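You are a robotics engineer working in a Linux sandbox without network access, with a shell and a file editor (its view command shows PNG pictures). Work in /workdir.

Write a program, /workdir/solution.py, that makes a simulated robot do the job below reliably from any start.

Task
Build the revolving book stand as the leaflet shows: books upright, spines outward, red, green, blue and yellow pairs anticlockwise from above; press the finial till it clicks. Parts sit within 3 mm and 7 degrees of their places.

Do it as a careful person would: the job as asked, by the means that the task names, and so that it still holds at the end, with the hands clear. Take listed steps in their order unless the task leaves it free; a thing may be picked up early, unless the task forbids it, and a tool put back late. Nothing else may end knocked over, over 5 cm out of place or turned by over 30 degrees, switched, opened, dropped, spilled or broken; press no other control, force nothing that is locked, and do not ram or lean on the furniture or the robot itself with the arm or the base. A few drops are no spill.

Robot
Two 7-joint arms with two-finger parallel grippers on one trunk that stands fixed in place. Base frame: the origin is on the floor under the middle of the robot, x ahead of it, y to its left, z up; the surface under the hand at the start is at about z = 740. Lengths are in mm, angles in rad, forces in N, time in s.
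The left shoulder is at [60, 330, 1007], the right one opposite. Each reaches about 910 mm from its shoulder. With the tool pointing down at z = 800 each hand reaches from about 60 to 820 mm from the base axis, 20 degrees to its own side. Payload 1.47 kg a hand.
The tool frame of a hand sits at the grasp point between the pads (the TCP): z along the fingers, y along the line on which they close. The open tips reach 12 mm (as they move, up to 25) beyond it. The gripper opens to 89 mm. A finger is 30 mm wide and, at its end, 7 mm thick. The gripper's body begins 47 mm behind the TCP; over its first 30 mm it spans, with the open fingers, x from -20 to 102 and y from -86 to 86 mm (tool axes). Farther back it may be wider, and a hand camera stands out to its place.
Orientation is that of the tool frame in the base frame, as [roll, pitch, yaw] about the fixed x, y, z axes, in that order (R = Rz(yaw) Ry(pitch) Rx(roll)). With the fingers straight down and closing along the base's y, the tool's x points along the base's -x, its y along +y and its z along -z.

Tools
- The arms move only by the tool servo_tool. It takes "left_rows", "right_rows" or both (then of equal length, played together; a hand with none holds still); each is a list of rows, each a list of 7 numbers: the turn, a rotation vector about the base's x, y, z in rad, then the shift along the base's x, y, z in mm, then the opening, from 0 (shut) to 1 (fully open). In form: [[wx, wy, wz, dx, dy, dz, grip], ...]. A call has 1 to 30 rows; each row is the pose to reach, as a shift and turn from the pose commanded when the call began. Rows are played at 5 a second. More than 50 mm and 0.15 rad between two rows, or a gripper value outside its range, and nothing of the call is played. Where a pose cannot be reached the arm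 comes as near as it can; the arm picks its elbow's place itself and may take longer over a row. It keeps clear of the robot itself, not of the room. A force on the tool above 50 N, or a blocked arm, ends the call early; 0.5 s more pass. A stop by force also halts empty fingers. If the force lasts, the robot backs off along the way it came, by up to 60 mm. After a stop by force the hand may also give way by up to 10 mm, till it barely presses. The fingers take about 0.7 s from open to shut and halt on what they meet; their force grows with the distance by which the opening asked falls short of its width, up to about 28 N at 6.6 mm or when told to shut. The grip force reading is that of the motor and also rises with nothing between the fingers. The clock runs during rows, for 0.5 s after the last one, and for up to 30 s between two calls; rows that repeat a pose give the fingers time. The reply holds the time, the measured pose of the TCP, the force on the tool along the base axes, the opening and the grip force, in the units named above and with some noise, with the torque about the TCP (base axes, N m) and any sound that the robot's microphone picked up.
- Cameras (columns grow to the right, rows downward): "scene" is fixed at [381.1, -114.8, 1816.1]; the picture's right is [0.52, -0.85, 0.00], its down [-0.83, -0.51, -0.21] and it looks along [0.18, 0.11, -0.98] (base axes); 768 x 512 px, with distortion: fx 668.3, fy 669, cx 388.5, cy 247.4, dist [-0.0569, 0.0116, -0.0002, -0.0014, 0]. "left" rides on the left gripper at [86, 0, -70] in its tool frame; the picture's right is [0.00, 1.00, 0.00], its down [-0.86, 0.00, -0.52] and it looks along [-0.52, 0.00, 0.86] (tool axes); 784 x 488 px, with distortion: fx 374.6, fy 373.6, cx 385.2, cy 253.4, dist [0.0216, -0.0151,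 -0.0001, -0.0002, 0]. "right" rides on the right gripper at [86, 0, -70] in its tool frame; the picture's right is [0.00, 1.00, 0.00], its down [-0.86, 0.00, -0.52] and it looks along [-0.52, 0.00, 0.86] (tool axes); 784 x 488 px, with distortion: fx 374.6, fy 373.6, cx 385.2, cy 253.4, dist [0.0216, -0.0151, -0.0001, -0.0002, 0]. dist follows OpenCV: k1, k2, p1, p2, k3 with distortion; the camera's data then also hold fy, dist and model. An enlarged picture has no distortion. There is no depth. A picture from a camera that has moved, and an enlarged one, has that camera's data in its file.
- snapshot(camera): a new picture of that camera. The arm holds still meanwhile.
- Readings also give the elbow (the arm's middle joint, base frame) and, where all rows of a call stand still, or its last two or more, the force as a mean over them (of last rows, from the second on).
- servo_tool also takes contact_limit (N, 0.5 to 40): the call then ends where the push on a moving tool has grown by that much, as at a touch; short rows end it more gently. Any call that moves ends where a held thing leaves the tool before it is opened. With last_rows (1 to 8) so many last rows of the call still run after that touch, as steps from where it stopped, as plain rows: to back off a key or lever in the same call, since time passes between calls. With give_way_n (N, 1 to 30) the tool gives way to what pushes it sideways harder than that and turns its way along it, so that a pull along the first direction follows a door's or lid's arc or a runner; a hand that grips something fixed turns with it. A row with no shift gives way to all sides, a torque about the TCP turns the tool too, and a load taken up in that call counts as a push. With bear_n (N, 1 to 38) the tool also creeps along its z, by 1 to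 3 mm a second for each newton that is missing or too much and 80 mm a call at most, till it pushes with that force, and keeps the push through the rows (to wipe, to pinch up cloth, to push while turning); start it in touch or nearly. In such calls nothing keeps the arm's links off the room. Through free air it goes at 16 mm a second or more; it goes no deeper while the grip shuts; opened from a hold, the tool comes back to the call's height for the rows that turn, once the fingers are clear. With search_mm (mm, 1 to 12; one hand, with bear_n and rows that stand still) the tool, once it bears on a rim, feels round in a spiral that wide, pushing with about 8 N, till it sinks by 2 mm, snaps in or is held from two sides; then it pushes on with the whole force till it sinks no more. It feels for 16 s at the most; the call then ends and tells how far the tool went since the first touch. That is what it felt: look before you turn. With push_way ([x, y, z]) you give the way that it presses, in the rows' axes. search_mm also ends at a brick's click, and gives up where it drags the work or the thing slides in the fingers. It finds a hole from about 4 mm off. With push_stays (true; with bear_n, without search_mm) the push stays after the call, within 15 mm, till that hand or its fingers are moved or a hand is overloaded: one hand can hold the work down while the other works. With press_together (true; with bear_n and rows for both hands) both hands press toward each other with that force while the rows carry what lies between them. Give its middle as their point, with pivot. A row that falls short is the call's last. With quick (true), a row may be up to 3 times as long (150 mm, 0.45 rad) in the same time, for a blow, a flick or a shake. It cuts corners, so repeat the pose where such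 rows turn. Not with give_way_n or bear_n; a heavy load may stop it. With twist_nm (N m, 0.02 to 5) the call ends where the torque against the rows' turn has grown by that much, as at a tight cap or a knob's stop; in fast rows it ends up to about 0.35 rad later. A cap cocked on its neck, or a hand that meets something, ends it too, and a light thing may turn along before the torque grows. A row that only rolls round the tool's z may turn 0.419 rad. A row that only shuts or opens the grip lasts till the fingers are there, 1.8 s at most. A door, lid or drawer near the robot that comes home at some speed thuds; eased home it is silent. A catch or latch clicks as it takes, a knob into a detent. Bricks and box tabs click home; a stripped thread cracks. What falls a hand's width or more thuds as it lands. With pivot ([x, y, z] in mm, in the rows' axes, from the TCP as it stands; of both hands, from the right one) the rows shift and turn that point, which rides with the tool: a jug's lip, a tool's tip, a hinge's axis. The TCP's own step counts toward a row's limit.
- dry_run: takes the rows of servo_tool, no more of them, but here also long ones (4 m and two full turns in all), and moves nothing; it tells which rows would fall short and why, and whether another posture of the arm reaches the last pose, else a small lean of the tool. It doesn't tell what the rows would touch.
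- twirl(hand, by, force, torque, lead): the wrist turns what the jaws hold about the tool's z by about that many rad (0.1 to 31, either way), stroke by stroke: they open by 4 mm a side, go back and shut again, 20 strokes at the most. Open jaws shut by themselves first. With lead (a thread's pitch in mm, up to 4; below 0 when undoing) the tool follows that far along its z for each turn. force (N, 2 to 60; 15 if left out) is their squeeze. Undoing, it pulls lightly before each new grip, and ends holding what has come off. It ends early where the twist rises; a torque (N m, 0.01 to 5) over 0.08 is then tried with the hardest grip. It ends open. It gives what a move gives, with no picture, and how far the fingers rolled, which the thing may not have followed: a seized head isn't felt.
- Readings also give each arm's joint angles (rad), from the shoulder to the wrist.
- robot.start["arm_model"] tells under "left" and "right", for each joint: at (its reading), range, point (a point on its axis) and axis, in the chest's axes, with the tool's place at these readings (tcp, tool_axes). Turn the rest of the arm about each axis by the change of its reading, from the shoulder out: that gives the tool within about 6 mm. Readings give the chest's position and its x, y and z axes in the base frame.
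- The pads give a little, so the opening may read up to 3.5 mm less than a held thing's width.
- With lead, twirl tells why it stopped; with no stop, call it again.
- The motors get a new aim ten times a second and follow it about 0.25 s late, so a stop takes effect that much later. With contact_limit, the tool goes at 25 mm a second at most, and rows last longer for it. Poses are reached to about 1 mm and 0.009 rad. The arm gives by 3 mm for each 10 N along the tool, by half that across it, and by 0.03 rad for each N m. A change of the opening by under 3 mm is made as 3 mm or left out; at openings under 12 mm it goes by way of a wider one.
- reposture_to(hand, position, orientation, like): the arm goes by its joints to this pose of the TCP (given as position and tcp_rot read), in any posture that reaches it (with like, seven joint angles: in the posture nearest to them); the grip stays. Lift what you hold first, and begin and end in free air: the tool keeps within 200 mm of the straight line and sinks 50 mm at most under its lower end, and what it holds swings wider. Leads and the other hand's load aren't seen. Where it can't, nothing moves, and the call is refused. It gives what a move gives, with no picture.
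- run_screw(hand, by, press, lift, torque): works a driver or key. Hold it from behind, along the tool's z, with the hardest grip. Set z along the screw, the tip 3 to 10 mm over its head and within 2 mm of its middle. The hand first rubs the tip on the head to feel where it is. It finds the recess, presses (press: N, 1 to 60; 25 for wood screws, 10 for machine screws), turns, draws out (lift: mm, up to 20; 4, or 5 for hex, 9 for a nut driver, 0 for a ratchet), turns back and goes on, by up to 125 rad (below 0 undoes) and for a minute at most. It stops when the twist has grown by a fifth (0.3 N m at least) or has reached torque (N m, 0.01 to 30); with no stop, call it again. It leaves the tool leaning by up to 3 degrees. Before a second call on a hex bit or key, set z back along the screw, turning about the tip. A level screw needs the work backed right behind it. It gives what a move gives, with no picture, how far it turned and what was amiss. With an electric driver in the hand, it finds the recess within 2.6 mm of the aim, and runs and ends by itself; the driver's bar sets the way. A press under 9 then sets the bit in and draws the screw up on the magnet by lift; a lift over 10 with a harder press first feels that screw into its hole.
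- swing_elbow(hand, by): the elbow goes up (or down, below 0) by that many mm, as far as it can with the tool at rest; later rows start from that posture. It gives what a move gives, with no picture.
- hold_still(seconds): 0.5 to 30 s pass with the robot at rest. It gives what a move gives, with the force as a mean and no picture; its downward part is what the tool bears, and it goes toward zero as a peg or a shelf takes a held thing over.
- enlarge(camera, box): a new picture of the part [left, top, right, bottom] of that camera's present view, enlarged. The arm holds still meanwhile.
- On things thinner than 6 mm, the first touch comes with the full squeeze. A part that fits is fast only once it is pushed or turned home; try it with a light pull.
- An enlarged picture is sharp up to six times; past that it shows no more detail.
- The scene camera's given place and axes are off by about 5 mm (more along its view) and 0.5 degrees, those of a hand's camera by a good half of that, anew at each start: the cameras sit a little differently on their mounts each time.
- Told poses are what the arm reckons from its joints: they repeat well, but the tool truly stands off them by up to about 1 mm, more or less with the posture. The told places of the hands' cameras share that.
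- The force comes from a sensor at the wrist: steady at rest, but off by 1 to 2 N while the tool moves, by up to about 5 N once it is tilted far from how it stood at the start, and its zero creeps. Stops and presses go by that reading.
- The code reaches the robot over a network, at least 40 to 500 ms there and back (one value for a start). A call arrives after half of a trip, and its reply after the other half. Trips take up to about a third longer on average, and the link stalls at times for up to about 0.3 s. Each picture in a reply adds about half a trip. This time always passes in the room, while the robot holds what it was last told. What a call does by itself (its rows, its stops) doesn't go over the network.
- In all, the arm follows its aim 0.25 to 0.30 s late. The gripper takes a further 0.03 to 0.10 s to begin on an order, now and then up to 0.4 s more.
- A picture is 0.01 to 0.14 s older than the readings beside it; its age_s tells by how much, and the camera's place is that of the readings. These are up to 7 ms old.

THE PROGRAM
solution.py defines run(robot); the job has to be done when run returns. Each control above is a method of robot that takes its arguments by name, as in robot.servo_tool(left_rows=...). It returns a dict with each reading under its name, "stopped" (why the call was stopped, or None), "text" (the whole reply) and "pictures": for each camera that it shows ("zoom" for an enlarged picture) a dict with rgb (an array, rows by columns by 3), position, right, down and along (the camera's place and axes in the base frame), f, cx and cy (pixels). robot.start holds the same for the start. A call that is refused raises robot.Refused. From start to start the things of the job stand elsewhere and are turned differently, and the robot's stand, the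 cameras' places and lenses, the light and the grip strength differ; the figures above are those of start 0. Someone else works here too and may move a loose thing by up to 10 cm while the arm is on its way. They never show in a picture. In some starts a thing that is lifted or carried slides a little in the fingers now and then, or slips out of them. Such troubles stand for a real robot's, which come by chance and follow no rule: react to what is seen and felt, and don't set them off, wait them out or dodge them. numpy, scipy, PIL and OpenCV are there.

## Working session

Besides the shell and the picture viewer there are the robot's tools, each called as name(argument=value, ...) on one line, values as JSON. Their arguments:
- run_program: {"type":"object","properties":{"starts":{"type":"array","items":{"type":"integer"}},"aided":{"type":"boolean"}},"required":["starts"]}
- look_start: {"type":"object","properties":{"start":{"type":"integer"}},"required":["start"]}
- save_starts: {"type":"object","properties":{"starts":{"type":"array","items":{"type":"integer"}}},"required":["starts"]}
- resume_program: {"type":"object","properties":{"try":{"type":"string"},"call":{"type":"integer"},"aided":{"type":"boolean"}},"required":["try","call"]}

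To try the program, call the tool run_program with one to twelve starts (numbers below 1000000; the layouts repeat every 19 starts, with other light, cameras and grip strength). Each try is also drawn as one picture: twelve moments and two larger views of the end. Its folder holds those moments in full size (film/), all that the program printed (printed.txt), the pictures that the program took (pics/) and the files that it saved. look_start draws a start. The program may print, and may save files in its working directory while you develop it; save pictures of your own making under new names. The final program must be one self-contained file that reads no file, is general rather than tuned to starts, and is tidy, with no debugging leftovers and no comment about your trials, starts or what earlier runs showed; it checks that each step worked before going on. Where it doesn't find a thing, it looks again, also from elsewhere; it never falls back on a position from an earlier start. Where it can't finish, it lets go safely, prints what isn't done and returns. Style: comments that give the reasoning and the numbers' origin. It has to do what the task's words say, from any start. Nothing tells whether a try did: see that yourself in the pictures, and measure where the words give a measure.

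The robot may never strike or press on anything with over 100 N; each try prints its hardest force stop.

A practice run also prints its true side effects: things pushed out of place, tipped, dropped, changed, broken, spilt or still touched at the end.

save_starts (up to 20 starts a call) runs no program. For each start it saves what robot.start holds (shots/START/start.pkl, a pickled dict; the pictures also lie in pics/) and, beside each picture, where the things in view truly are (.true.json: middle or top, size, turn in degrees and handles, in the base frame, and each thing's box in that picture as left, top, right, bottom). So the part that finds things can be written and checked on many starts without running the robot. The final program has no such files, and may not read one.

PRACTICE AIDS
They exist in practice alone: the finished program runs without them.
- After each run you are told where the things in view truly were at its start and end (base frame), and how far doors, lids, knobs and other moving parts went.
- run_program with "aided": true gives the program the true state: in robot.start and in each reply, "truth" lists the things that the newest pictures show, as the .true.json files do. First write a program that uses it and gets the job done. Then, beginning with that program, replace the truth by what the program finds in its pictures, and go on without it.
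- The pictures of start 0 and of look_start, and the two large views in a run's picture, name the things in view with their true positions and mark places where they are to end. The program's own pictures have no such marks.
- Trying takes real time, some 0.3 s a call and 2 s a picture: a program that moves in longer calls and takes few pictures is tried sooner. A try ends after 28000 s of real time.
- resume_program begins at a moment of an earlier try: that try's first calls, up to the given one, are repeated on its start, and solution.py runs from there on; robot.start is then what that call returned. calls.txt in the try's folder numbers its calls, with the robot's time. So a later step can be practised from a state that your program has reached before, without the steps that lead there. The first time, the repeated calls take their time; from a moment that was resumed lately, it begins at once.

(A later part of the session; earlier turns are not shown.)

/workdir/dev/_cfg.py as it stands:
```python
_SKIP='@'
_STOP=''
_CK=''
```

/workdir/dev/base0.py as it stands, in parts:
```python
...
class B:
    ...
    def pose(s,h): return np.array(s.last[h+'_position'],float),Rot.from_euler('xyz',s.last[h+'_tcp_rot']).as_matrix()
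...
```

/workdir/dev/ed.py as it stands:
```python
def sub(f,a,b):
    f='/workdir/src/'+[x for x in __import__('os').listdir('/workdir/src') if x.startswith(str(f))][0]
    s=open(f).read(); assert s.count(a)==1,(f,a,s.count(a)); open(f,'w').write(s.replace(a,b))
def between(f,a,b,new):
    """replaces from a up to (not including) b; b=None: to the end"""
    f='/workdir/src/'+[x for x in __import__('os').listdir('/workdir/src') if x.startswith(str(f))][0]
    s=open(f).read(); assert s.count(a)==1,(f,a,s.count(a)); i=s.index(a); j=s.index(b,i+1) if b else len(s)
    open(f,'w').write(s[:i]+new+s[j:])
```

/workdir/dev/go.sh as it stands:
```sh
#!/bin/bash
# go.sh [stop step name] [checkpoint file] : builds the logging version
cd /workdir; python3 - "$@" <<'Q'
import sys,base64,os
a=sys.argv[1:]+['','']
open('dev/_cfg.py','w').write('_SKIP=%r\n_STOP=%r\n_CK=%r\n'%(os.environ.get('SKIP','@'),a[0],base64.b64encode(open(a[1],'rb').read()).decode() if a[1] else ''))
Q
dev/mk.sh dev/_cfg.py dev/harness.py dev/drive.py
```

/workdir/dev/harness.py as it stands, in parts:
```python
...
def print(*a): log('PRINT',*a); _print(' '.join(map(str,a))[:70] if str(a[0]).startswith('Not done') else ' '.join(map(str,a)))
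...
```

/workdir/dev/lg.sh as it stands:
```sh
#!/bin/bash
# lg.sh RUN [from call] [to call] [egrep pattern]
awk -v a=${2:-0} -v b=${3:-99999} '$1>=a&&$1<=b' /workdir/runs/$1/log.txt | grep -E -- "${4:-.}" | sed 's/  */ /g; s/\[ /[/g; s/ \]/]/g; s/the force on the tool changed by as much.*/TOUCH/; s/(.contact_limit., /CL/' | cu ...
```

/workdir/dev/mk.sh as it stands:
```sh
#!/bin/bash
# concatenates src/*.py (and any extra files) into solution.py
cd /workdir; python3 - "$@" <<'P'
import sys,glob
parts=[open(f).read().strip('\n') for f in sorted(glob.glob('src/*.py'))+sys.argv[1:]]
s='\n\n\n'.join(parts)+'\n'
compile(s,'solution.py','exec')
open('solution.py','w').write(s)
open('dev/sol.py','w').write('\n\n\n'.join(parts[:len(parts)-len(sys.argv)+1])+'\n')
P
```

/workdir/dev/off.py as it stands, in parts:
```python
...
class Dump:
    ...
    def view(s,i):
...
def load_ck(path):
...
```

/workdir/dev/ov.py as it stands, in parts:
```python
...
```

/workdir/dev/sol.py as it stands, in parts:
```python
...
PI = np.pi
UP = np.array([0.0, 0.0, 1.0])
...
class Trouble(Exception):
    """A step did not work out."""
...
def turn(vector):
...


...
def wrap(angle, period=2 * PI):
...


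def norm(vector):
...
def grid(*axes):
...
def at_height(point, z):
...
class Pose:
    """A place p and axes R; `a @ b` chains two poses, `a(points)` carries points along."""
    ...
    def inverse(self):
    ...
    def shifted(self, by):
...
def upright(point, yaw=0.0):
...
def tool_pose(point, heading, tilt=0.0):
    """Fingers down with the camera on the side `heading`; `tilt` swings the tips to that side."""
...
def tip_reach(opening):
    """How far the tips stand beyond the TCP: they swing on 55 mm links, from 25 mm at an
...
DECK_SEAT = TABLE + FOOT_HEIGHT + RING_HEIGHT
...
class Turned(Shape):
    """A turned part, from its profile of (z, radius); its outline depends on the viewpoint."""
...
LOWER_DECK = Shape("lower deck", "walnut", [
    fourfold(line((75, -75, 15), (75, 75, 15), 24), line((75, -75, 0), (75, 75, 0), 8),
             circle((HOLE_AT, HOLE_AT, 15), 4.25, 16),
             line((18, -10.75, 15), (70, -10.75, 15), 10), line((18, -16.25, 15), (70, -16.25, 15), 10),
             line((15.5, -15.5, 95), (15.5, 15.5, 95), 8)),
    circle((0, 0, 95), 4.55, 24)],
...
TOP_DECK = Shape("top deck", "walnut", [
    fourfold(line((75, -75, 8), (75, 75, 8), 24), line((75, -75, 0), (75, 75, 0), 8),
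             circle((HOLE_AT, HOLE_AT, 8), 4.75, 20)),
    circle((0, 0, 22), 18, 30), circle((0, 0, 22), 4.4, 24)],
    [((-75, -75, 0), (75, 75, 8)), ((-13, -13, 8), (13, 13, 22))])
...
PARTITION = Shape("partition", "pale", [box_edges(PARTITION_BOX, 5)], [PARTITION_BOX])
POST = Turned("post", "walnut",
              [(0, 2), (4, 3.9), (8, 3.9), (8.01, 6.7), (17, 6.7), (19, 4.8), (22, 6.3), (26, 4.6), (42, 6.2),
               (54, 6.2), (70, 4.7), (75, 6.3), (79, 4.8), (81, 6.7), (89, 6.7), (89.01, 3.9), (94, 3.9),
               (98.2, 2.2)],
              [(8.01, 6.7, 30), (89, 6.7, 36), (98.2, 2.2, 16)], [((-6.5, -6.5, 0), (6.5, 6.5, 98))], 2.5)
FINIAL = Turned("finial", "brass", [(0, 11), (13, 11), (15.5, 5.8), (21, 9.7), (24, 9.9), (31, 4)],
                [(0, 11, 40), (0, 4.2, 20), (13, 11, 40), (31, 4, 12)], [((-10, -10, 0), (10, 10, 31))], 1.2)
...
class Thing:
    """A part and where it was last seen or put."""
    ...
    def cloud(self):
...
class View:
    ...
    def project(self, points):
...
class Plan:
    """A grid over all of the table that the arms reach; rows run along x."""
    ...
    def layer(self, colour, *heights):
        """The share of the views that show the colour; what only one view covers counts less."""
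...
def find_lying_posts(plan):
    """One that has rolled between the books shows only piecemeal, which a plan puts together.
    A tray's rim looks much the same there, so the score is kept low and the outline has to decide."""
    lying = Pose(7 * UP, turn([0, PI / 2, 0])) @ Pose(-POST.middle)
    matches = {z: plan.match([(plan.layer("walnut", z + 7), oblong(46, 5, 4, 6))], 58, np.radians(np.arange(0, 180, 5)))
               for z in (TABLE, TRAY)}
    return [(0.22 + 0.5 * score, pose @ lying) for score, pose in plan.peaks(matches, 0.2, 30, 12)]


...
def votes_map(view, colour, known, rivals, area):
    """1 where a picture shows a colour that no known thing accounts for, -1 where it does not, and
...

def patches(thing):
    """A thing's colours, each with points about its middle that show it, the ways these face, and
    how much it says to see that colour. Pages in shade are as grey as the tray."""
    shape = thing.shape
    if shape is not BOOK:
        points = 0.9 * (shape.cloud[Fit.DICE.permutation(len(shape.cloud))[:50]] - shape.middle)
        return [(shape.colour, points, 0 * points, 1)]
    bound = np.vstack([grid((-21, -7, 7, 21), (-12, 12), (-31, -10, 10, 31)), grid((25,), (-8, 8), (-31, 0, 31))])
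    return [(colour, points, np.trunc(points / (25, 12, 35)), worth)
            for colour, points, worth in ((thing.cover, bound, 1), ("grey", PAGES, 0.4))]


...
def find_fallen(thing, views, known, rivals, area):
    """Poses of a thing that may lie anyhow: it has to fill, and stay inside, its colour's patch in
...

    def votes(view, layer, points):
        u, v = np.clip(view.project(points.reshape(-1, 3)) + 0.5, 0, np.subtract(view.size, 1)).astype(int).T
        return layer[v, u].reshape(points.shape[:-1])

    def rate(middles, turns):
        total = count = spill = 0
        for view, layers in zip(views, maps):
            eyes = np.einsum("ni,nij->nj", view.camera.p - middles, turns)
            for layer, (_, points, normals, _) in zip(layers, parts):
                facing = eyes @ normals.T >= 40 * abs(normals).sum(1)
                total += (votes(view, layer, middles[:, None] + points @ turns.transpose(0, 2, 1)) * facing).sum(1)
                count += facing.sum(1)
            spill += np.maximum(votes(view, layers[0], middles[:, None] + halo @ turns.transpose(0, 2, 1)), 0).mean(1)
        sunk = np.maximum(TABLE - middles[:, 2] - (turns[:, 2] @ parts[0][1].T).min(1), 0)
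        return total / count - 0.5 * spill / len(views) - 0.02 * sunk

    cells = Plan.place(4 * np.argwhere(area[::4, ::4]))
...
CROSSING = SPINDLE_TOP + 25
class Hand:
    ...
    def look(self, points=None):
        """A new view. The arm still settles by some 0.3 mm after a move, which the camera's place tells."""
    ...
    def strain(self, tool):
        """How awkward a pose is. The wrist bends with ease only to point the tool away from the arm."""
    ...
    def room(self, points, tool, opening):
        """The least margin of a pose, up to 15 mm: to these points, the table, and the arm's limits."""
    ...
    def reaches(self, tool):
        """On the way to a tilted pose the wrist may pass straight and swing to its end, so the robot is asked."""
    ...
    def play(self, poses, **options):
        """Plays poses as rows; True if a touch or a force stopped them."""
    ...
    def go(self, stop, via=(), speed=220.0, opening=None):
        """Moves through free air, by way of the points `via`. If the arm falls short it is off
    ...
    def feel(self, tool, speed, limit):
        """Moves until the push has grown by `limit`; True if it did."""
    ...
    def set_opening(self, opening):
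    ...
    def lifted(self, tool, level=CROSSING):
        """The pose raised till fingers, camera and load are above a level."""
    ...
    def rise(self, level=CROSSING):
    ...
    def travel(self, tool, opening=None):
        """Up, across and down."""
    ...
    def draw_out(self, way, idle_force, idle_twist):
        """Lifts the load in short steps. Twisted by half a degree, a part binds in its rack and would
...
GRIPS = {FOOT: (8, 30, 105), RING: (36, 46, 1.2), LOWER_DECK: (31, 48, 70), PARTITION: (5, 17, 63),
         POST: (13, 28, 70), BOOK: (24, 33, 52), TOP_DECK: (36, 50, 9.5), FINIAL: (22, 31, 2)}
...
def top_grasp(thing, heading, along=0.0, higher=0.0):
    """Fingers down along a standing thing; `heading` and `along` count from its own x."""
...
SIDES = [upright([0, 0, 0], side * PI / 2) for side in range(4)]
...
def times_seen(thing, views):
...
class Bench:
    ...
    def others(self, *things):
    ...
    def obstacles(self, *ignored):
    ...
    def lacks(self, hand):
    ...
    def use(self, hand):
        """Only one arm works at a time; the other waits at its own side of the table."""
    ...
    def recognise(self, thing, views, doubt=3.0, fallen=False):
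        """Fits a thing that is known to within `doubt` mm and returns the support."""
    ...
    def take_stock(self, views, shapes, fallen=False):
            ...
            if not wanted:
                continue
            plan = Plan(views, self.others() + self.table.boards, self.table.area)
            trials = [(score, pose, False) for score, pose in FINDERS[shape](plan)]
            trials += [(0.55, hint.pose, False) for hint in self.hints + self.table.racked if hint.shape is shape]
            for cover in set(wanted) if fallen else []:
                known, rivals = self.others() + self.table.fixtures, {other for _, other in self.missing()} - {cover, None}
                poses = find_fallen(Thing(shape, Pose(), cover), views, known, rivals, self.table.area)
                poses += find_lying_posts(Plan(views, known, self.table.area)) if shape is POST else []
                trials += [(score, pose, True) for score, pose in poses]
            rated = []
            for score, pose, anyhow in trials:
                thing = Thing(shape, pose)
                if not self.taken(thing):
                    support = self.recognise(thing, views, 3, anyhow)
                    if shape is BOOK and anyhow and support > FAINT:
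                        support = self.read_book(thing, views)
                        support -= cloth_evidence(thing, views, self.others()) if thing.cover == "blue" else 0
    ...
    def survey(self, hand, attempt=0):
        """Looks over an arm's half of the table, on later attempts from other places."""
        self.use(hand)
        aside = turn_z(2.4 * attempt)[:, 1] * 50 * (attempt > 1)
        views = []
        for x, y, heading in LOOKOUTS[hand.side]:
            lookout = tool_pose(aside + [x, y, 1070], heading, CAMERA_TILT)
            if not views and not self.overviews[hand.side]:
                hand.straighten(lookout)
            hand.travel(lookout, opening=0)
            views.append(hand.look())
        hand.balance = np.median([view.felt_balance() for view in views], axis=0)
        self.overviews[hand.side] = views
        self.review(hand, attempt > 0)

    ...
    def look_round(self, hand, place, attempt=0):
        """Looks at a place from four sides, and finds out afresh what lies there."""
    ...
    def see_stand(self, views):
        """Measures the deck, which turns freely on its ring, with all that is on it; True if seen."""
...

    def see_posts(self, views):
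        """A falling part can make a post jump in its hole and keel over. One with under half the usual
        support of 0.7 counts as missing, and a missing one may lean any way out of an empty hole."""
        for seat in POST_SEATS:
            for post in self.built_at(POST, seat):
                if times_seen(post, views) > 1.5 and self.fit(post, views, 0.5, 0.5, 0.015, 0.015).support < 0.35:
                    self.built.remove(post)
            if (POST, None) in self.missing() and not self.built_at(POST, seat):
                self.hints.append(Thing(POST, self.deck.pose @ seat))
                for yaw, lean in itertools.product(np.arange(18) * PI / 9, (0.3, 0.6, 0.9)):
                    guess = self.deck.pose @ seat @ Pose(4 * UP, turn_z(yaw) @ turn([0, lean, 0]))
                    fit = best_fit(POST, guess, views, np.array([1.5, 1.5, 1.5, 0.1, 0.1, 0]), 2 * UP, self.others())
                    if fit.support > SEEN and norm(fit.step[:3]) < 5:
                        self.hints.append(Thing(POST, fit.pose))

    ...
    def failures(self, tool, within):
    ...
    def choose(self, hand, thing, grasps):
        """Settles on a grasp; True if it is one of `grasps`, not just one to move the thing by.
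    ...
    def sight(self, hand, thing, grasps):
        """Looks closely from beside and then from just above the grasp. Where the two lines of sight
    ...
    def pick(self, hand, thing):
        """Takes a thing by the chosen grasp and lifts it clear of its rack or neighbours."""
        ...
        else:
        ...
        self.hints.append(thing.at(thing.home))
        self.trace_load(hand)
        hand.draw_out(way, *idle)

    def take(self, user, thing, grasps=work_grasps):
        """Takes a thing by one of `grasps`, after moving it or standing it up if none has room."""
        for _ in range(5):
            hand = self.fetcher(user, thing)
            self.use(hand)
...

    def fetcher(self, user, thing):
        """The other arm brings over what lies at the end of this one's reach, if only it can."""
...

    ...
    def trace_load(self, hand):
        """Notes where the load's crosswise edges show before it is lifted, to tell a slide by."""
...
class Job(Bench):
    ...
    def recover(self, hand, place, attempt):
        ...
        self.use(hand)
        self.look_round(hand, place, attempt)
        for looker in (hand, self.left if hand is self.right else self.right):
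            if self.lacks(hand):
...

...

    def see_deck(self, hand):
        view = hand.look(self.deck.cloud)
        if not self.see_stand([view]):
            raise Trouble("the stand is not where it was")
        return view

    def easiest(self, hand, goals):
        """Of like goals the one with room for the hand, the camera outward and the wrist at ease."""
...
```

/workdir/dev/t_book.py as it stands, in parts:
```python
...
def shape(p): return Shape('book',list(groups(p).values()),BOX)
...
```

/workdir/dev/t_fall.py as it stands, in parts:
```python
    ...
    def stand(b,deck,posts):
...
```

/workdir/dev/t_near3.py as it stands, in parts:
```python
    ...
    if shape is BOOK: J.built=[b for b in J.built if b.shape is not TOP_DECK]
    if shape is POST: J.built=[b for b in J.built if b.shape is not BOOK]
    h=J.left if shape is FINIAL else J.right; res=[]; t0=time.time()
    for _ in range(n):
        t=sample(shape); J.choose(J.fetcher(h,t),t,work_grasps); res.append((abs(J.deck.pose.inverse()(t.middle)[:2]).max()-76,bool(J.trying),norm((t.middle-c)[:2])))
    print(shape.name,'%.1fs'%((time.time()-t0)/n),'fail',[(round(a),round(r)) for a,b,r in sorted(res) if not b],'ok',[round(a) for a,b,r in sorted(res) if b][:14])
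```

```bash
cd /workdir && W=200 dev/lg.sh 049_start170 320 360 '.' | grep -v RESTOCK | grep -v 'fit#.*\(post\|book\|finial\|top\)' | head -60
```

```text
320 547 DRY 4 [-0.1 -0.4 -0. -17.7 -41.5 -178.5 0.7] every row is in reach
321 547 DRY 4 [-0.1 -0.4 -0. -17.7 -41.5 -178.5 0.7] every row is in reach
322 550 . l ser 3 [-9.3 -43.5 -0.] -> [391.5, -84.4, 946.2] F [0.3, -0.2, -0.8] o 60.80 j357 [0.11 -0.03 -2.43] 
323 551 . l ser 5 [0. 0. -155.6] -> [391.5, -84.0, 790.4] F [0.2, -0.1, -1.4] o 60.80 j357 [0.07 -0.05 -2.42] 
324 551 fit#71 partition [24] s=0.94 [336.65 -73.12 742.28] yaw 48.97 lean [78.33 -11.67] step [0.35 0.23 -0.24] [0.27 -0.34 0.6]
325 551 DRY 4 [-0.1 -0.4 0. -9. 1.5 -22.6 0.7] every row is in reach
326 551 DRY 4 [-0.1 -0.4 0. -9. 1.5 -22.6 0.7] every row is in reach
326 551 PICK partition [336.45 -73.07 742.5] yaw 48.97 lean [78.33 -11.67] up [-0. -1. -0.] bottom 740.00 grasp [382.37 -82.56 767.85] yaw -11.67 lean [25.21 -5.05] w 51.70 room 15.00 cost 10.56 set 1
327 554 . l ser 5 [0. 0. 155.6] -> [391.6, -84.4, 946.7] F [0.1, -0.3, -1.2] o 60.80 j357 [0.11 -0.03 -2.43] 
328 556 . l ser 5 [-9.1 1.6 3.9] -> [382.1, -82.6, 949.9] F [0.3, 0.0, -1.4] o 60.80 j357 [0.12 -0.52 -1.98] 
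329 557 . l swi 1 [0 0 0] -> [382.4, -82.6, 949.9] F [0.2, -0.1, -1.2] o 60.80 j357 [0.12 -0.52 -1.98] 
330 562 . l ser 20 [0. -0. -99.9] CL5) -> [382.5, -82.4, 850.1] F [0.2, -0.2, -1.0] o 60.80 j357 [0.09 -0.77 -1.73] 
331 565 . l ser 14 [0.1 -0. -70.] CL5) -> [382.6, -82.7, 780.4] F [0.6, -0.2, -1.3] o 60.80 j357 [-0.05 -0.98 -1.51] 
332 567 . l ser 3 [-0. -0. -12.3] CL5) -> [382.4, -82.5, 768.2] F [0.1, -0.2, -1.2] o 60.80 j357 [-0.07 -1.02 -1.46] 
333 568 . l ser 1 [0. 0. 0.] -> [382.4, -82.4, 768.1] F [0.1, -0.4, -1.2] o 52.40 j357 [-0.07 -1.02 -1.46] 
334 568 fit#72 partition [25] s=0.91 [423.89 -91.07 742.47] yaw 75.53 lean [-78.12 11.88] step [-0.04 -0.15 -0.37] [0.34 0.18 0.03]
335 570 . l ser 2 [-0. -0. 4.] -> [382.6, -82.4, 771.8] F [0.0, 0.3, -1.4] o 52.40 j357 [-0.07 -1.01 -1.48] 
336 571 . l ser 2 [-0. -0. 8.] -> [382.4, -82.4, 779.4] F [0.0, -0.6, -1.6] o 52.40 j357 [-0.05 -0.98 -1.5] 
337 572 . l ser 3 [-0. -0. 15.9] -> [382.1, -82.2, 795.7] F [0.4, -0.2, -1.1] o 52.40 j357 [-0.02 -0.93 -1.56] 
338 572 DRY 11 [-2.3 0.2 2.3 34.2 480.5 -13.3 0.] left hand would fall short: row 11 (row 11: joint 7 at its end (1 is at the shoulder); short by 17.0 mm and 0.0 rad; another posture of the arm reache
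339 572 DRY 11 [-2.3 0.2 2.3 -25.8 480.5 -13.3 0.] left hand would fall short: row 9, 10, 11 (row 9: joint 2, 4 at its end (1 is at the shoulder); short by 3.0 mm and 0.035 rad; no clear posture reach
340 572 DRY 11 [-2.3 0.2 2.3 94.2 480.5 -13.3 0.] every row is in reach
341 575 . l ser 5 [0. 0. 154.4] -> [381.9, -81.7, 949.8] F [0.2, -0.7, -1.5] o 52.40 j357 [0.12 -0.52 -1.99] 
342 576 . l swi 1 [0 0 0] -> [382.1, -81.8, 949.5] F [0.0, -0.8, -1.5] o 52.40 j357 [0.12 -0.52 -1.99] 
343 581 . l ser 20 [69.9 355.8 9.9] -> [452.5, 274.2, 959.9] F [0.3, 0.2, -1.7] o 52.40 j357 [-0.45 0.64 -1.4] 
344 583 . l ser 8 [24.4 124.5 3.5] -> [476.4, 397.5, 963.3] F [0.4, -0.4, -1.5] o 52.40 j357 [-1.18 0.69 -1.25] 
345 585 . l swi 1 [0 0 0] -> [476.2, 397.5, 963.0] F [0.3, -0.1, -1.7] o 52.40 j357 [-0.69 -0.39 -0.04] 
346 590 . l ser 20 [0. 0.1 -98.1] CL6) -> [476.6, 397.6, 865.7] F [0.7, 0.0, -1.2] o 52.40 j357 [-0.64 -0.41 0.22] 
347 593 . l ser 12 [0. 0. -58.9] CL6) -> [476.5, 397.9, 806.6] F [0.0, -0.4, -1.4] o 52.40 j357 [-0.49 -0.29 0.25] 
348 594 . l ser 2 [0. 0. -2.] -> [476.5, 398.0, 804.3] F [0.4, -0.2, -1.6] o 52.40 j357 [-0.49 -0.29 0.25] 
348 594 SETTLE [-0.06 -0.14 -0.11] yaw -0.04 lean [0.09 0.05]
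349 596 . l ser 7 [0. 0. -9.] CL3) -> [476.6, 397.5, 795.8] F [0.6, -0.3, -1.3] o 52.40 j357 [-0.47 -0.27 0.25] 
350 598 . l ser 2 [0. 0. -9.4] CL6) -> [476.9, 397.6, 785.9] F [0.4, -0.3, -1.0] o 52.40 j357 [-0.45 -0.26 0.25] 
351 599 . l ser 6 [0. 0. -7.5] CL3) -> [476.6, 397.6, 782.2] F [0.6, 0.1, -0.6] o 52.40 j357 [-0.44 -0.25 0.25] {'stopped': "stopped in row 6 (left hand): TOUCH
351 599 LOWER partition None [502.09 397.77 739.78] 739.99
352 600 . l ser 1 [0. 0. 0.] -> [476.5, 397.6, 782.2] F [0.4, 0.1, -1.1] o 61.20 j357 [-0.44 -0.25 0.25] 
353 602 . l ser 4 [0. 0. 30.] -> [476.9, 397.5, 811.8] F [0.1, -0.4, -1.5] o 61.20 j357 [-0.49 -0.3 0.24] 
354 604 . l ser 5 [0. 0. 133.3] -> [476.2, 397.8, 945.3] F [0.2, -0.2, -1.2] o 61.20 j357 [-0.73 -0.44 0.02] 
355 607 . l ser 9 [-120.5 -19.6 61.6] -> [357.2, 378.6, 1006.8] F [0.5, -0.3, -1.2] o 61.20 j357 [-0.19 -0.12 -0.05] 
356 608 . l swi 1 [0 0 0] -> [357.2, 378.6, 1006.8] F [0.5, -0.3, -1.2] o 61.20 j357 [-0.19 -0.12 -0.05] 
357 610 . l rep 1 [0 0 0] -> [355.8, 378.0, 1007.2] F [0.3, -0.1, -1.3] o 61.20 j357 [-0.01 -0.01 -0.16] 
358 614 . l ser 13 [100.9 19.3 -61.] -> [457.1, 397.1, 946.3] F [0.1, -0.3, -1.2] o 62.00 j357 [-0.29 -0.07 -1.69] 
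359 614 fit#73 partition [26] s=0.00 [501.99 397.61 739.91] yaw -90.00 lean [0. 0.] step [-0.01 -0. 0.01] [-0. -0. -0.]
359 614 PRINT partition 3, attempt 3: the partition is not where it was seen
360 615 . l ser 1 [0. 0. 0.] -> [457.0, 397.1, 946.4] F [0.3, -0.3, -1.3] o 71.30 j357 [-0.29 -0.07 -1.69] {'heard': 'thud'}
```

```bash
cd /workdir/runs && for f in $(grep -l "LOWER partition None .* 7[34][0-9]\.[0-9]*$" */log.txt); do echo "== $f"; grep -E "PRINT.*partition|LOWER partition None .* 7[34][0-9]\.[0-9]*$|PICK partition.*set [^0]|PICK partition.*set 0\.[1-9]" $f | sed 's/  */ /g' | awk '{ if ($3=="PICK") print $1,$3,$(NF-7),$(NF-6),$(NF-1),$NF; else print substr($0,1,100)}' | head -14; done
```

```text
== 014_start31/log.txt
191 345 PRINT partition 4, attempt 1: the stand is not where it was
203 370 LOWER partition None [406.37 152.23 744.45] 747.90
228 430 PRINT partition 4, attempt 2: the stand is not where it was
237 454 LOWER partition None [407.88 152.95 740.24] 739.90
250 496 PRINT partition 4, attempt 3: the partition is not where it was seen
272 543 PRINT partition 4, attempt 4: the stand is not where it was
307 625 PRINT partition 4, attempt 5: the stand is not where it was
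339 704 PRINT partition 4, attempt 6: the stand is not where it was
373 792 PRINT partition 4, attempt 7: the stand is not where it was
406 875 PRINT partition 4, attempt 8: the stand is not where it was
406 875 PRINT Not done: partition 4, setting up the right camera, post 1, post 2, post 3, post 4, re
== 016_start41/log.txt
285 408 PRINT partition 2, attempt 1: the partition does not go into the deck
292 426 LOWER partition None [447.06 94.92 762.9 ] 747.90
== 020_start47/log.txt
145 249 PRINT partition 2, attempt 1: the partition slipped out of the fingers
228 369 PRINT partition 4, attempt 1: the fingers missed the partition
252 420 PRINT partition 4, attempt 2: the fingers missed the partition
267 PICK w 51.70 set -0.87
282 481 PRINT partition 4, attempt 3: the partition slipped out of the fingers
298 PICK w 51.70 set 1.12
319 558 LOWER partition None [669.61 278.3 740.29] 740.00
326 570 PRINT partition 4, attempt 4: the partition is not where it was seen
339 PICK w 51.70 set -0.65
362 642 LOWER partition None [669.29 278.09 740.98] 740.16
== 020_start51/log.txt
389 522 PRINT partition 3, attempt 1: the partition does not go into the deck
396 542 LOWER partition None [497.18 44.66 768.79] 747.90
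409 563 PRINT partition 3, attempt 2: the partition is not where it was seen
== 020_start52/log.txt
236 425 PRINT partition 3, attempt 1: the left arm met something
237 426 PRINT partition 3, attempt 2: the left arm met something
247 450 LOWER partition None [396.01 46.51 771.35] 747.90
479 717 PRINT partition 3, attempt 3: the partition does not go into the deck
498 755 PRINT partition 3, attempt 4: the partition is not where it was seen
560 PICK w 51.70 set 1.12
577 880 PRINT partition 4, attempt 1: the partition slipped out of the fingers
616 959 PRINT partition 4, attempt 2: the left arm fell short of its aim
620 963 PRINT partition 4, attempt 3: the left arm fell short of its aim
624 968 PRINT partition 4, attempt 4: the left arm fell short of its aim
628 972 PRINT partition 4, attempt 5: the left arm fell short of its aim
632 977 PRINT partition 4, attempt 6: the left arm fell short of its aim
642 998 LOWER partition None [476.59 349.06 739.61] 739.90
688 1062 PRINT partition 4, attempt 7: the left arm fell short of its aim
== 022_start67/log.txt
207 318 PRINT partition 4, attempt 1: the partition slipped out of the fingers
228 356 PRINT partition 4, attempt 2: there is no room for the fingers round the partition
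246 385 PRINT partition 4, attempt 3: there is no room for the fingers round the partition
263 412 PRINT partition 4, attempt 4: there is no room for the fingers round the partition
278 438 PRINT partition 4, attempt 5: there is no room for the fingers round the partition
295 PICK w 51.70 set -0.86
317 510 LOWER partition None [676.52 272.12 740.34] 740.03
== 023_start76/log.txt
229 468 PRINT partition 1, attempt 1: the left arm met something
238 488 LOWER partition None [449.08 167.72 749.99] 747.90
252 509 PRINT partition 1, attempt 2: the partition is not where it was seen
284 560 PRINT partition 1, attempt 3: the left arm met something
295 582 LOWER partition None [574.27 162.04 745.52] 747.90
309 619 PRINT partition 1, attempt 4: the partition is not where it was seen
375 PICK w 51.70 set 0.78
396 753 LOWER partition None [471.83 476.03 739.35] 740.02
449 PICK w 51.70 set -0.84
457 830 PRINT partition 4, attempt 1: the fingers missed the partition
475 PICK w 51.70 set -0.61
497 919 LOWER partition None [616.37 464.24 740.5 ] 740.01
525 953 PRINT partition 4, attempt 2: the left arm was stopped: stopped in row 2 (left hand): the fo
536 974 LOWER partition None [617.13 463.16 735.43] 739.90
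== 027_start87/log.txt
148 292 PRINT partition 1, attempt 1: the partition slipped out of the fingers
165 PICK w 5.00 set 1.12
189 366 LOWER partition None [478.45 415.42 739.95] 740.04
206 387 PRINT partition 1, attempt 2: the partition slipped out of the fingers
311 PICK w 51.70 set 1.12
331 566 LOWER partition None [550.96 415.91 739.55] 739.95
== 038_start135/log.txt
398 490 PRINT partition 3, attempt 1: the partition does not go into the deck
636 731 PRINT partition 3, attempt 2: the partition does not go into the deck
657 768 PRINT partition 3, attempt 3: the partition is not where it was seen
717 865 PRINT partition 4, attempt 1: the partition is not where it was seen
766 PICK w 51.70 set -0.52
789 1001 LOWER partition None [676.27 242.02 739.62] 739.97
== 040_start140/log.txt
196 326 PRINT partition 1, attempt 1: the partition slipped out of the fingers
299 PICK w 51.70 set 1.12
322 492 LOWER partition None [545.19 339.69 740.02] 739.97
== 047_start163/log.txt
150 258 PRINT partition 1, attempt 1: the partition slipped out of the fingers
282 PICK w 5.00 set -0.82
303 456 LOWER partition None [675.99 415.36 740.13] 739.95
323 484 PRINT partition 4, attempt 1: the partition slipped out of the fingers
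343 PICK w 51.70 set 1.12
365 553 LOWER partition None [538.37 416.23 743.69] 739.96
373 569 PRINT partition 4, attempt 2: the partition is not where it was seen
392 PICK w 51.70 set -0.52
417 646 LOWER partition None [586.72 422.09 740.41] 739.96
1024 2232 PRINT Not done: post 4, red book 1, red book 2, green book 1, green book 2, blue book 1, b
== 049_start170/log.txt
267 452 PRINT partition 3, attempt 1: the partition does not sit in its place
296 495 PRINT partition 3, attempt 2: the left arm met something
326 PICK w 51.70 set 1.12
351 599 LOWER partition None [502.09 397.77 739.78] 739.99
359 614 PRINT partition 3, attempt 3: the partition is not where it was seen
```

```bash
cd /workdir/runs && cat 0{23,27,31,34,38,40,41,47}_*/printed.txt | grep -o "the [a-z ]* slipped out" | sed 's/red\|green\|blue\|yellow//' | sort | uniq -c; ls -d 0{23,27,31,34,38,40,41,47}_* | wc -l; ls 049_start170/film
```

```text
     26 the  book slipped out
      2 the bearing ring slipped out
     12 the finial slipped out
      2 the foot slipped out
      2 the lower deck slipped out
      8 the partition slipped out
     16 the post slipped out
      2 the top deck slipped out
86
00_415s.png
01_440s.png
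02_465s.png
03_465s.png
04_490s.png
05_518s.png
06_545s.png
07_575s.png
08_607s.png
09_607s.png
10_639s.png
11_673s.png
```

```bash
cd /workdir/dev && export OMP_NUM_THREADS=1 OPENBLAS_NUM_THREADS=1 && python3 ov.py 049_start170 3 400 30 31 32 v24 v25 v26
```

```text
(no output)
```

View /workdir/dev/a.png

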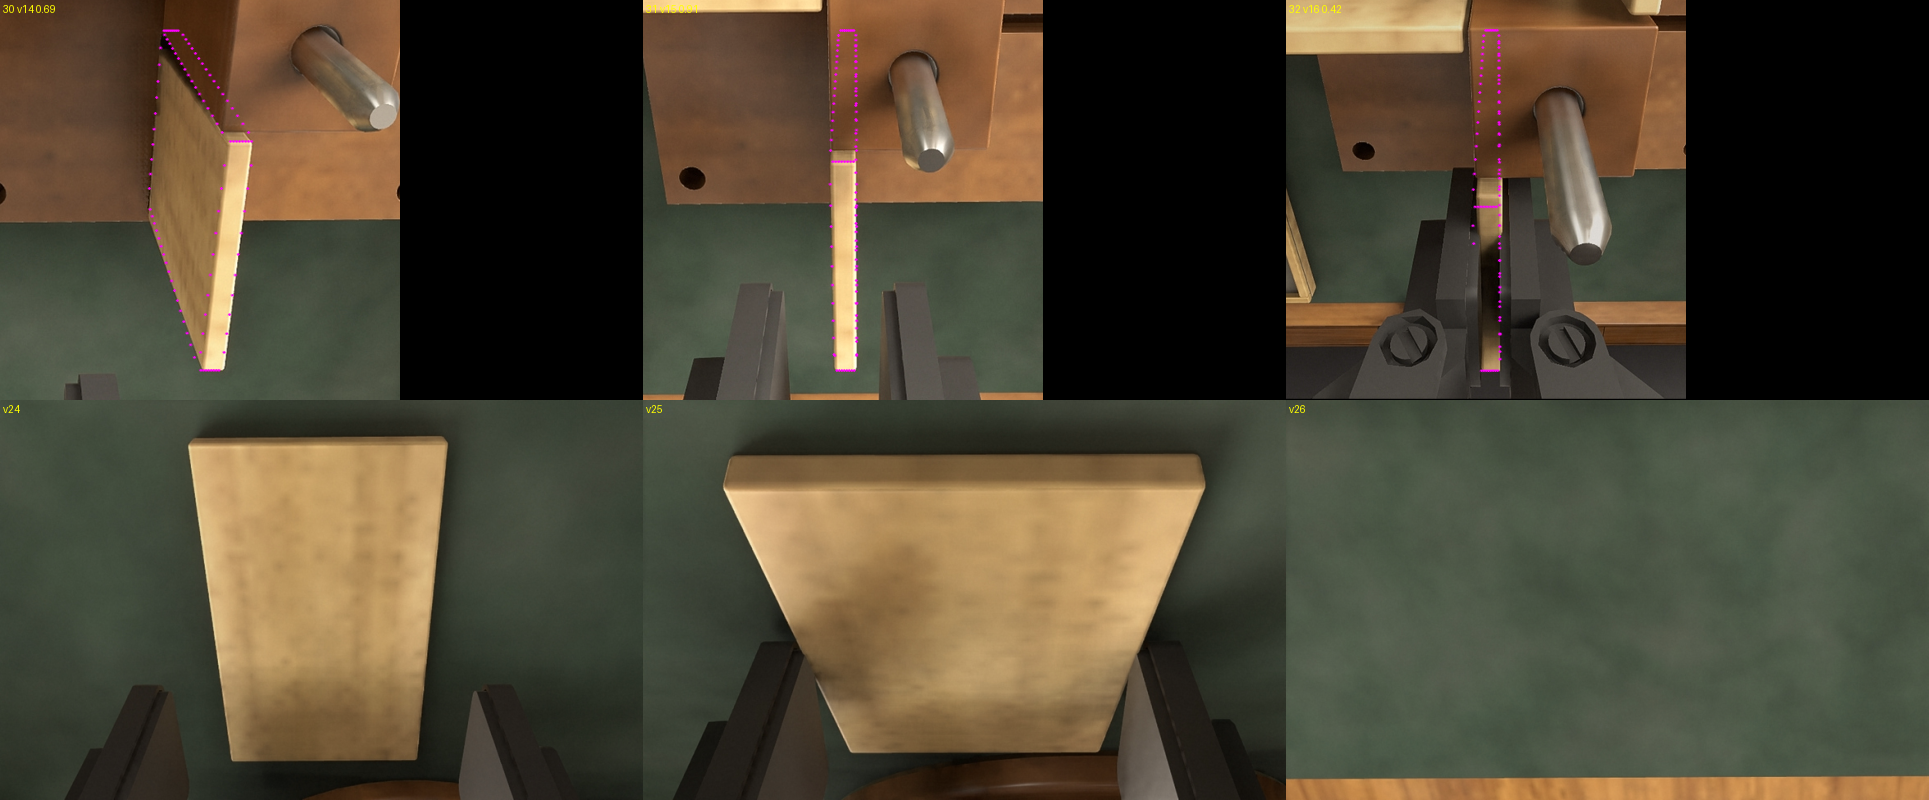

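```bash
cd /workdir && dev/mk.sh && cd dev && export OMP_NUM_THREADS=1 OPENBLAS_NUM_THREADS=1 && cat > t163.py <<'E'
from off import *
D=Dump('047_start163'); J=load_ck('../runs/047_start163/ck_592.pkl')
P=np.array([412,-12,747.])
print(J.deck.pose.p,np.degrees(J.deck.pose.yaw),[ (f.shape.name,f.pose.p) for f in J.table.fixtures])
true=upright(P,np.radians(36))@Pose(R=turn([0,PI/2,0]))@Pose(-POST.middle)
groups=[];cur=[]
for k,f in enumerate(D.fits):
    if len(f['views'])==4 and f['views'] not in groups and f['views'][0]>=140: groups.append(f['views'])
for g in groups[:12]:
    vs=[D.view(i) for i in g]; t=Thing(POST,true)
    fit=J.fit(t,vs,3,3,.1,.1)
    known=J.others()+J.table.fixtures
    c=find_fallen(Thing(POST,Pose()),vs,known,set(),J.table.area)+find_lying_posts(Plan(vs,known,J.table.area))
    near=[(round(s,2),round(norm(p(POST.middle)-P))) for s,p in c if norm(p(POST.middle)-P)<70]
    print(g,vs[0].hand.side,'s %.2f n %d'%(fit.support,len(fit.met)),fit.pose(POST.middle),fit.pose.R[:,2],near,flush=True)
E
python3 t163.py
```

```text
[458.85 -74.74 765.78] -2.43993805143283 [('leaflet', array([ 712., -100.,  740.])), ('right tray', array([ 475. , -326.5,  740. ])), ('left tray', array([484., 203., 740.]))]
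[140, 141, 142, 143] right s 0.66 n 87 [412.21 -10.83 747.15] [0.81 0.59 0.  ] []
[144, 145, 146, 147] right s 0.30 n 54 [415.73 -10.35 748.82] [ 0.8   0.59 -0.09] []
[148, 149, 150, 151] left s 0.46 n 298 [413.76 -12.8  747.46] [0.81 0.59 0.01] []
[152, 153, 154, 155] right s 0.60 n 122 [412.27 -11.04 746.55] [ 0.81  0.58 -0.02] []
[156, 157, 158, 159] right s 0.38 n 32 [412.49 -11.44 746.53] [0.83 0.56 0.03] []
[160, 161, 162, 163] left s 0.52 n 239 [413.42 -12.64 748.42] [ 0.82  0.58 -0.01] []
[164, 165, 166, 167] right s 0.49 n 85 [412.15 -10.63 746.67] [ 0.81  0.59 -0.01] []
[168, 169, 170, 171] right s 0.37 n 70 [416.31 -10.98 745.36] [ 0.8   0.59 -0.08] []
[172, 173, 174, 175] left s 0.53 n 249 [413.67 -12.34 748.64] [ 0.82  0.57 -0.03] []Traceback (most recent call last):
  File "/workdir/dev/t163.py", line 15, in <module>
    print(g,vs[0].hand.side,'s %.2f n %d'%(fit.support,len(fit.met)),fit.pose(POST.middle),fit.pose.R[:,2],near,flush=True)
                                                           ^^^^^^^
AttributeError: 'Fit' object has no attribute 'met'
```

```bash
cd /workdir/dev && cp -r ../src ../keep/src_049 && python3 - <<'E'
from ed import *
# votes become a function of their own
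sub(16,'''    def votes(view, layer, points):
        u, v = np.clip(view.project(points.reshape(-1, 3)) + 0.5, 0, np.subtract(view.size, 1)).astype(int).T
        return layer[v, u].reshape(points.shape[:-1])

''','')
sub(16,'''def patches(thing):''','''def votes(view, layer, points):
    u, v = np.clip(view.project(points.reshape(-1, 3)) + 0.5, 0, np.subtract(view.size, 1)).astype(int).T
    return layer[v, u].reshape(points.shape[:-1])


def find_covered_posts(views, known, area, spindle):
    """One that has rolled against the foot may show no more than its ends from under the deck."""
    poses = [upright(spindle, yaw) @ Pose([along, out, 0]) @ LYING_POST
             for yaw, along, out in grid(np.arange(120) * PI / 60, np.arange(-42, 43, 6), (77, 82, 88))]
    points = np.array([pose(0.6 * POST.cloud[::4] * (1, 1, 1 / 0.6)) for pose in poses])
    cast = np.hstack([votes(view, votes_map(view, "walnut", known, (), area), points) for view in views])
    scores = cast.sum(1) / (abs(cast).sum(1) + 20)
    return [(0.4 + 0.5 * scores[k], poses[k]) for k in scores.argsort()[-6:] if scores[k] > 0.15]


def patches(thing):''')
sub(16,'''    lying = Pose(7 * UP, turn([0, PI / 2, 0])) @ Pose(-POST.middle)
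''','')
sub(16,'pose @ lying) for','pose @ LYING_POST) for')
sub(12,'''FINIAL = Turned(''','''LYING_POST = Pose(7 * UP, turn([0, PI / 2, 0])) @ Pose(-POST.middle)
FINIAL = Turned(''')
E
cd /workdir; dev/mk.sh; cd dev; export OMP_NUM_THREADS=1 OPENBLAS_NUM_THREADS=1; cat > t163.py <<'E'
from off import *
D=Dump('047_start163'); J=load_ck('../runs/047_start163/ck_592.pkl')
P=np.array([412,-12,747.])
groups=[];cur=[]
for k,f in enumerate(D.fits):
    if len(f['views'])==4 and f['views'] not in groups and f['views'][0]>=112: groups.append(f['views'])
for g in groups[:21]:
    vs=[D.view(i) for i in g]; t0=time.time()
    known=J.others()+J.table.fixtures
    c=find_covered_posts(vs,known,J.table.area,J.spindle); t1=time.time()-t0
    res=[]
    for s,p in c[::-1]:
        t=Thing(POST,p); sup=J.recognise(t,vs,3,True)
        res.append('%.2f+%.2f-%.2f@%d'%(s,sup,0.3 * max(1.8 - times_seen(t, vs), 0),norm(t.middle-P)))
    print(g[0],vs[0].hand.side,'%.1fs'%t1,*res,flush=True)
E
python3 t163.py
```

```text
112 right 0.3s 0.60+0.56-0.00@0 0.59+0.56-0.00@0 0.58+0.56-0.00@0 0.55+0.56-0.00@0 0.54+0.56-0.00@0 0.53+0.57-0.00@0
116 right 0.3s 0.58+0.46-0.00@2 0.54+0.45-0.00@2 0.51+0.56-0.00@13 0.50+0.48-0.00@10 0.49+0.38-0.00@3 0.49+0.33-0.00@4
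120 left 0.3s 0.59+0.49-0.00@1 0.56+0.49-0.00@1 0.55+0.49-0.00@1 0.55+0.49-0.00@1 0.50+0.27-0.00@11 0.48+0.49-0.00@1
140 right 0.3s 0.63+0.66-0.00@1 0.63+0.46-0.00@12 0.63+0.65-0.00@1 0.62+0.66-0.00@1 0.61+0.45-0.00@12 0.60+0.23-0.00@11
144 right 0.3s 0.58+0.52-0.00@10 0.51+0.52-0.00@10 0.51+0.28-0.00@3 0.50+0.56-0.00@11 0.50+0.30-0.00@7 0.48+0.52-0.00@11
148 left 0.3s 0.58+0.45-0.00@2 0.54+0.45-0.00@2 0.53+0.27-0.00@5 0.52+0.45-0.00@2 0.49+0.47-0.00@2
152 right 0.3s 0.62+0.60-0.00@1 0.60+0.61-0.00@1 0.60+0.43-0.00@9 0.59+0.61-0.00@1 0.58+0.49-0.00@9 0.57+0.60-0.00@1
156 right 0.3s
160 left 0.3s 0.54+0.52-0.02@2 0.50+0.52-0.02@2 0.48+0.52-0.02@2
164 right 0.3s 0.70+0.37-0.00@11 0.69+0.49-0.00@1 0.68+0.40-0.00@9 0.67+0.49-0.00@1 0.67+0.31-0.00@11 0.66+0.48-0.00@1
168 right 0.3s 0.64+0.37-0.00@7 0.58+0.34-0.00@12 0.56+0.32-0.00@6 0.56+0.60-0.00@14 0.54+0.68-0.00@11 0.53+0.38-0.00@7
172 left 0.3s 0.55+0.52-0.00@2
177 right 0.3s
181 right 0.3s 0.48+0.40-0.00@10
185 left 0.3s 0.57+0.50-0.00@1 0.56+0.49-0.00@1 0.56+0.50-0.00@2 0.53+0.51-0.00@2 0.50+0.37-0.00@9 0.49+0.51-0.00@2
189 right 0.3s
193 right 0.3s
197 left 0.3s 0.58+0.50-0.00@2 0.58+0.48-0.00@2 0.52+0.50-0.00@2 0.50+0.48-0.00@2 0.50+0.49-0.00@2 0.48+0.48-0.00@2
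201 right 0.3s
205 right 0.3s 0.61+0.28-0.00@12 0.56+0.44-0.00@14 0.56+0.47-0.00@2 0.56+0.27-0.00@4 0.56+0.46-0.00@3 0.53+0.28-0.00@13
209 left 0.3s 0.58+0.47-0.00@1 0.53+0.48-0.00@1 0.51+0.31-0.00@9 0.51+0.48-0.00@1 0.49+0.47-0.00@1 0.49+0.47-0.00@1
```

```bash
cd /workdir/dev && python3 - <<'E'
from ed import *
sub(16,'''    points = np.array([pose(0.6 * POST.cloud[::4] * (1, 1, 1 / 0.6)) for pose in poses])
''','''    points = np.array([pose(POST.cloud[::4] * (0.6, 0.6, 1)) for pose in poses])
''')
sub(16,'''    return [(0.4 + 0.5 * scores[k], poses[k])''','''    return [(0.42 + 0.5 * scores[k], poses[k])''')
sub(30,'''                poses += find_lying_posts(Plan(views, known, self.table.area)) if shape is POST else []
''','''                if shape is POST:
                    poses += find_lying_posts(Plan(views, known, self.table.area))
                    poses += find_covered_posts(views, known, self.table.area, self.spindle)
''')
sub(40,'''    def see_deck(self, hand):
        view = hand.look(self.deck.cloud)
        if not self.see_stand([view]):
            raise Trouble("the stand is not where it was")
        return view

''','')
sub(30,'''    def see_posts(self, views):''','''    def see_deck(self, hand):
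        view = hand.look(self.deck.cloud)
        if not self.see_stand([view]):
            raise Trouble("the stand is not where it was")
        return view

    def see_posts(self, views):''')
sub(30,'''            self.use(hand)
            self.sight(hand, thing, grasps)
''','''            self.use(hand)
            if len(self.covered(thing)) and not (self.choose(hand, thing, grasps) or self.trying):
                self.uncover(hand, thing)
                continue
            self.sight(hand, thing, grasps)
''')
sub(30,'''        self.trace_load(hand)
        hand.draw_out(way, *idle)
''','''        self.trace_load(hand)
        under = self.covered(thing)
        if len(under):
            out = min((side.R[:, 0] * (78 - (under @ side.R[:, 0]).min()) for side in SIDES), key=norm)
            hand.feel(hand.aim.shifted(self.deck.pose.R @ out + UP), 25, 5)
        hand.draw_out(way, *idle)
''')
sub(30,'''    def fetcher(self, user, thing):''','''    def covered(self, thing):
        """Those points of a thing that are under the lower deck, in the deck's axes."""
        if not self.deck:
            return []
        points = self.deck.pose.inverse()(thing.cloud)
        return points[(abs(points[:, :2]) < 76).all(1) & (thing.cloud[:, 2] < DECK_SEAT)]

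    def revolve(self, hand, by):
        """Turns the stand by the top deck's boss, a partition (clear above the books) or the bare core."""
        handle = [thing for thing in self.built if thing.shape in (LOWER_DECK, PARTITION, TOP_DECK)][-1]
        higher = 19 * (handle.shape is PARTITION)
        heading = min((0, PI), key=lambda heading: hand.strain(top_grasp(handle, heading)))
        hand.travel(hand.lifted(top_grasp(handle, heading), CROSSING + 30), opening=GRIPS[handle.shape][1])
        self.see_deck(hand)
        grasp, hub = top_grasp(handle, heading, higher=higher), upright(self.spindle)
        if hand.feel(grasp, 25, 4):
            raise Trouble(f"the fingers met something on their way to the {handle}")
        hand.set_opening(0)
        hand.play([hub @ upright([0, 0, 0], yaw) @ hub.inverse() @ grasp for yaw in np.linspace(0, by, 12)])
        hand.set_opening(grasp.opening)
        hand.rise(CROSSING + 30)
        self.deck.pose = self.deck.pose @ upright([0, 0, 0], by)
        self.see_deck(hand)

    def uncover(self, hand, thing):
        """Gets at a part that has rolled under the deck. The stand is turned till a side, which overhangs
        the foot by only 5 mm, runs along the part. If that is not enough, the shut fingertips push
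        it out along that side, leaning by 0.7 rad so that the gripper clears the stand."""
        out, axis = at_height(thing.middle - self.spindle, 0), thing.pose.R[:, 2] * (thing.shape is POST)
        out -= axis * (out @ axis)
        askew = wrap(np.arctan2(out[1], out[0]) - self.deck.pose.yaw, PI / 2)
        if abs(askew) > 0.06:
            return self.revolve(hand, askew)
        side, points, rated = upright(self.spindle, np.arctan2(out[1], out[0]) - askew), self.obstacles(thing), []
        for way, heading in itertools.product((1, -1), (PI / 2, -PI / 2)):
            ahead = way * side.inverse()(thing.cloud)[:, 1]
            tips = Pose([max(norm(out), 80), way * (ahead.min() - 32), 5.5], turn([0, 0.7, 0]))
            start = side @ tips @ tool_pose(UP * tip_reach(0), heading)
            stroke = [start.shifted(side.R[:, 1] * way * far) for far in np.arange(0, 120 - ahead.mean(), 5)]
            free = list(itertools.takewhile(lambda tool: hand.room(points, tool, 0) > 0.5, stroke))
            if len(free) > 6 and hand.reaches(start):
                rated.append((len(free) - 1.2 * len(stroke) - hand.strain(start) - 6 * self.failures(start, 40), free))
        if not rated:
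            raise Trouble(f"the {thing} cannot be got out from under the deck")
        stroke = max(rated, key=lambda pair: pair[0])[1]
        self.trying, ready = stroke[0], stroke[0].shifted(15 * (side.R[:, 0] + UP))
        hand.travel(hand.lifted(ready), opening=0)
        any(hand.feel(tool, 25, 4) for tool in (ready, stroke[0], stroke[-1]))
        hand.go(hand.aim.shifted(ready.p - stroke[0].p), speed=60)
        raise Trouble(f"the {thing} had to be pushed out from under the deck")

    def fetcher(self, user, thing):''')
sub(40,'''        self.look_round(hand, place, attempt)
        for looker''','''        if self.deck and self.lacks(hand) and attempt % 4 == 3:
            # A corner of the deck may hide it.
            self.revolve(hand, PI / 4 * (-1) ** (attempt // 4))
            place = self.spindle
        self.look_round(hand, place, attempt)
        for looker''')
E
cd /workdir; dev/go.sh "red book 2" runs/047_start163/ck_592.pkl
```

```text
(no output)
```

resume_program(try="047_start163", call=592)

```text
start 163: the program ran to its end; ended at 1906 s after 469 calls; force stops 0; side effects: none; picture: runs/050_start163/film.png
truly, at the start (base frame, mm): weighted foot middle [459.0, -75.0, 818.0], turned -171.0 degrees; bearing ring middle [595.0, 2.0, 744.0], turned 5.0 degrees; lower deck middle [565.0, 263.0, 795.0], turned -88.0 degrees; top deck middle [399.0, 257.0, 759.0], turned -88.0 degrees; partition middle [357.0, 107.0, 792.0], turned -88.0 degrees; turned post middle [380.0, -241.0, 799.0], turned -90.0 degrees; miniature book middle [555.0, -296.0, 783.0], turned -87.0 degrees; miniature book middle [463.0, -354.0, 783.0], turned -93.0 degrees; partition middle [399.0, 109.0, 792.0], turned -88.0 degrees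; turned post middle [380.0, -297.0, 799.0], turned -90.0 degrees; miniature book middle [463.0, -238.0, 783.0], turned -94.0 degrees; miniature book middle [349.0, -480.0, 775.0], turned 75.0 degrees; partition middle [441.0, 111.0, 792.0], turned -88.0 degrees; turned post middle [380.0, -353.0, 799.0], turned -90.0 degrees; miniature book middle [463.0, -412.0, 783.0], turned -88.0 degrees; miniature book middle [555.0, -238.0, 783.0], turned -92.0 degrees
truly, at the end (base frame, mm): weighted foot middle [465.0, -86.0, 818.0], turned -169.0 degrees; lower deck middle [466.0, -86.0, 813.0], turned -100.0 degrees; top deck middle [399.0, 257.0, 759.0], turned -88.0 degrees; partition middle [425.0, -68.0, 816.0], turned -10.0 degrees; turned post middle [437.0, -165.0, 747.0], turned -100.0 degrees; miniature book middle [555.0, -296.0, 783.0], turned -87.0 degrees; miniature book middle [463.0, -354.0, 783.0], turned -93.0 degrees; partition middle [445.0, -127.0, 815.0], turned -100.0 degrees; turned post middle [541.0, -33.0, 821.0], turned -62.0 degrees; miniature book middle [463.0, -238.0, 783.0], turned -94.0 degrees; miniature book middle [349.0, -480.0, 775.0], turned 75.0 degrees; partition middle [507.0, -106.0, 816.0], turned -10.0 degrees; turned post middle [426.0, -5.0, 746.0], turned 89.0 degrees; miniature book middle [463.0, -412.0, 783.0], turned -88.0 degrees; miniature book middle [555.0, -238.0, 783.0], turned -92.0 degrees; partition middle [486.0, -46.0, 815.0], turned 80.0 degrees
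post 4, attempt 1: no post is in sight
post 4, attempt 2: the fingers missed the post
post 4, attempt 3: the fingers missed the post
post 4, attempt 4: the fingers missed the post
post 4, attempt 5: the fingers missed the post
post 4, attempt 6: the fingers missed the post
post 4, attempt 7: the fingers missed the post
red book 1, attempt 1: the post is not where it was seen
red book 1, attempt 2: the post is not where it was seen
red book 1, attempt 3: the post does not sit in its place
red book 1, attempt 4: the post cannot be got out from under the deck
red book 1, attempt 5: the post cannot be got out from under the deck
red book 1, attempt 6: the post cannot be got out from under the deck
red book 1, attempt 7: the post cannot be got out from under the deck
red book 1, attempt 8: the post cannot be got out from under the deck
red book 1, attempt 9: the post cannot be got out from under the deck
red book 1, attempt 10: the post cannot be got out from under the deck
red book 1, attempt 11: the post cannot be got out from under the deck
red book 1, attempt 12: the post cannot be got out from under the deck
Not done: red book 1, red book 2, green book 1, green book 2, blue boo
```

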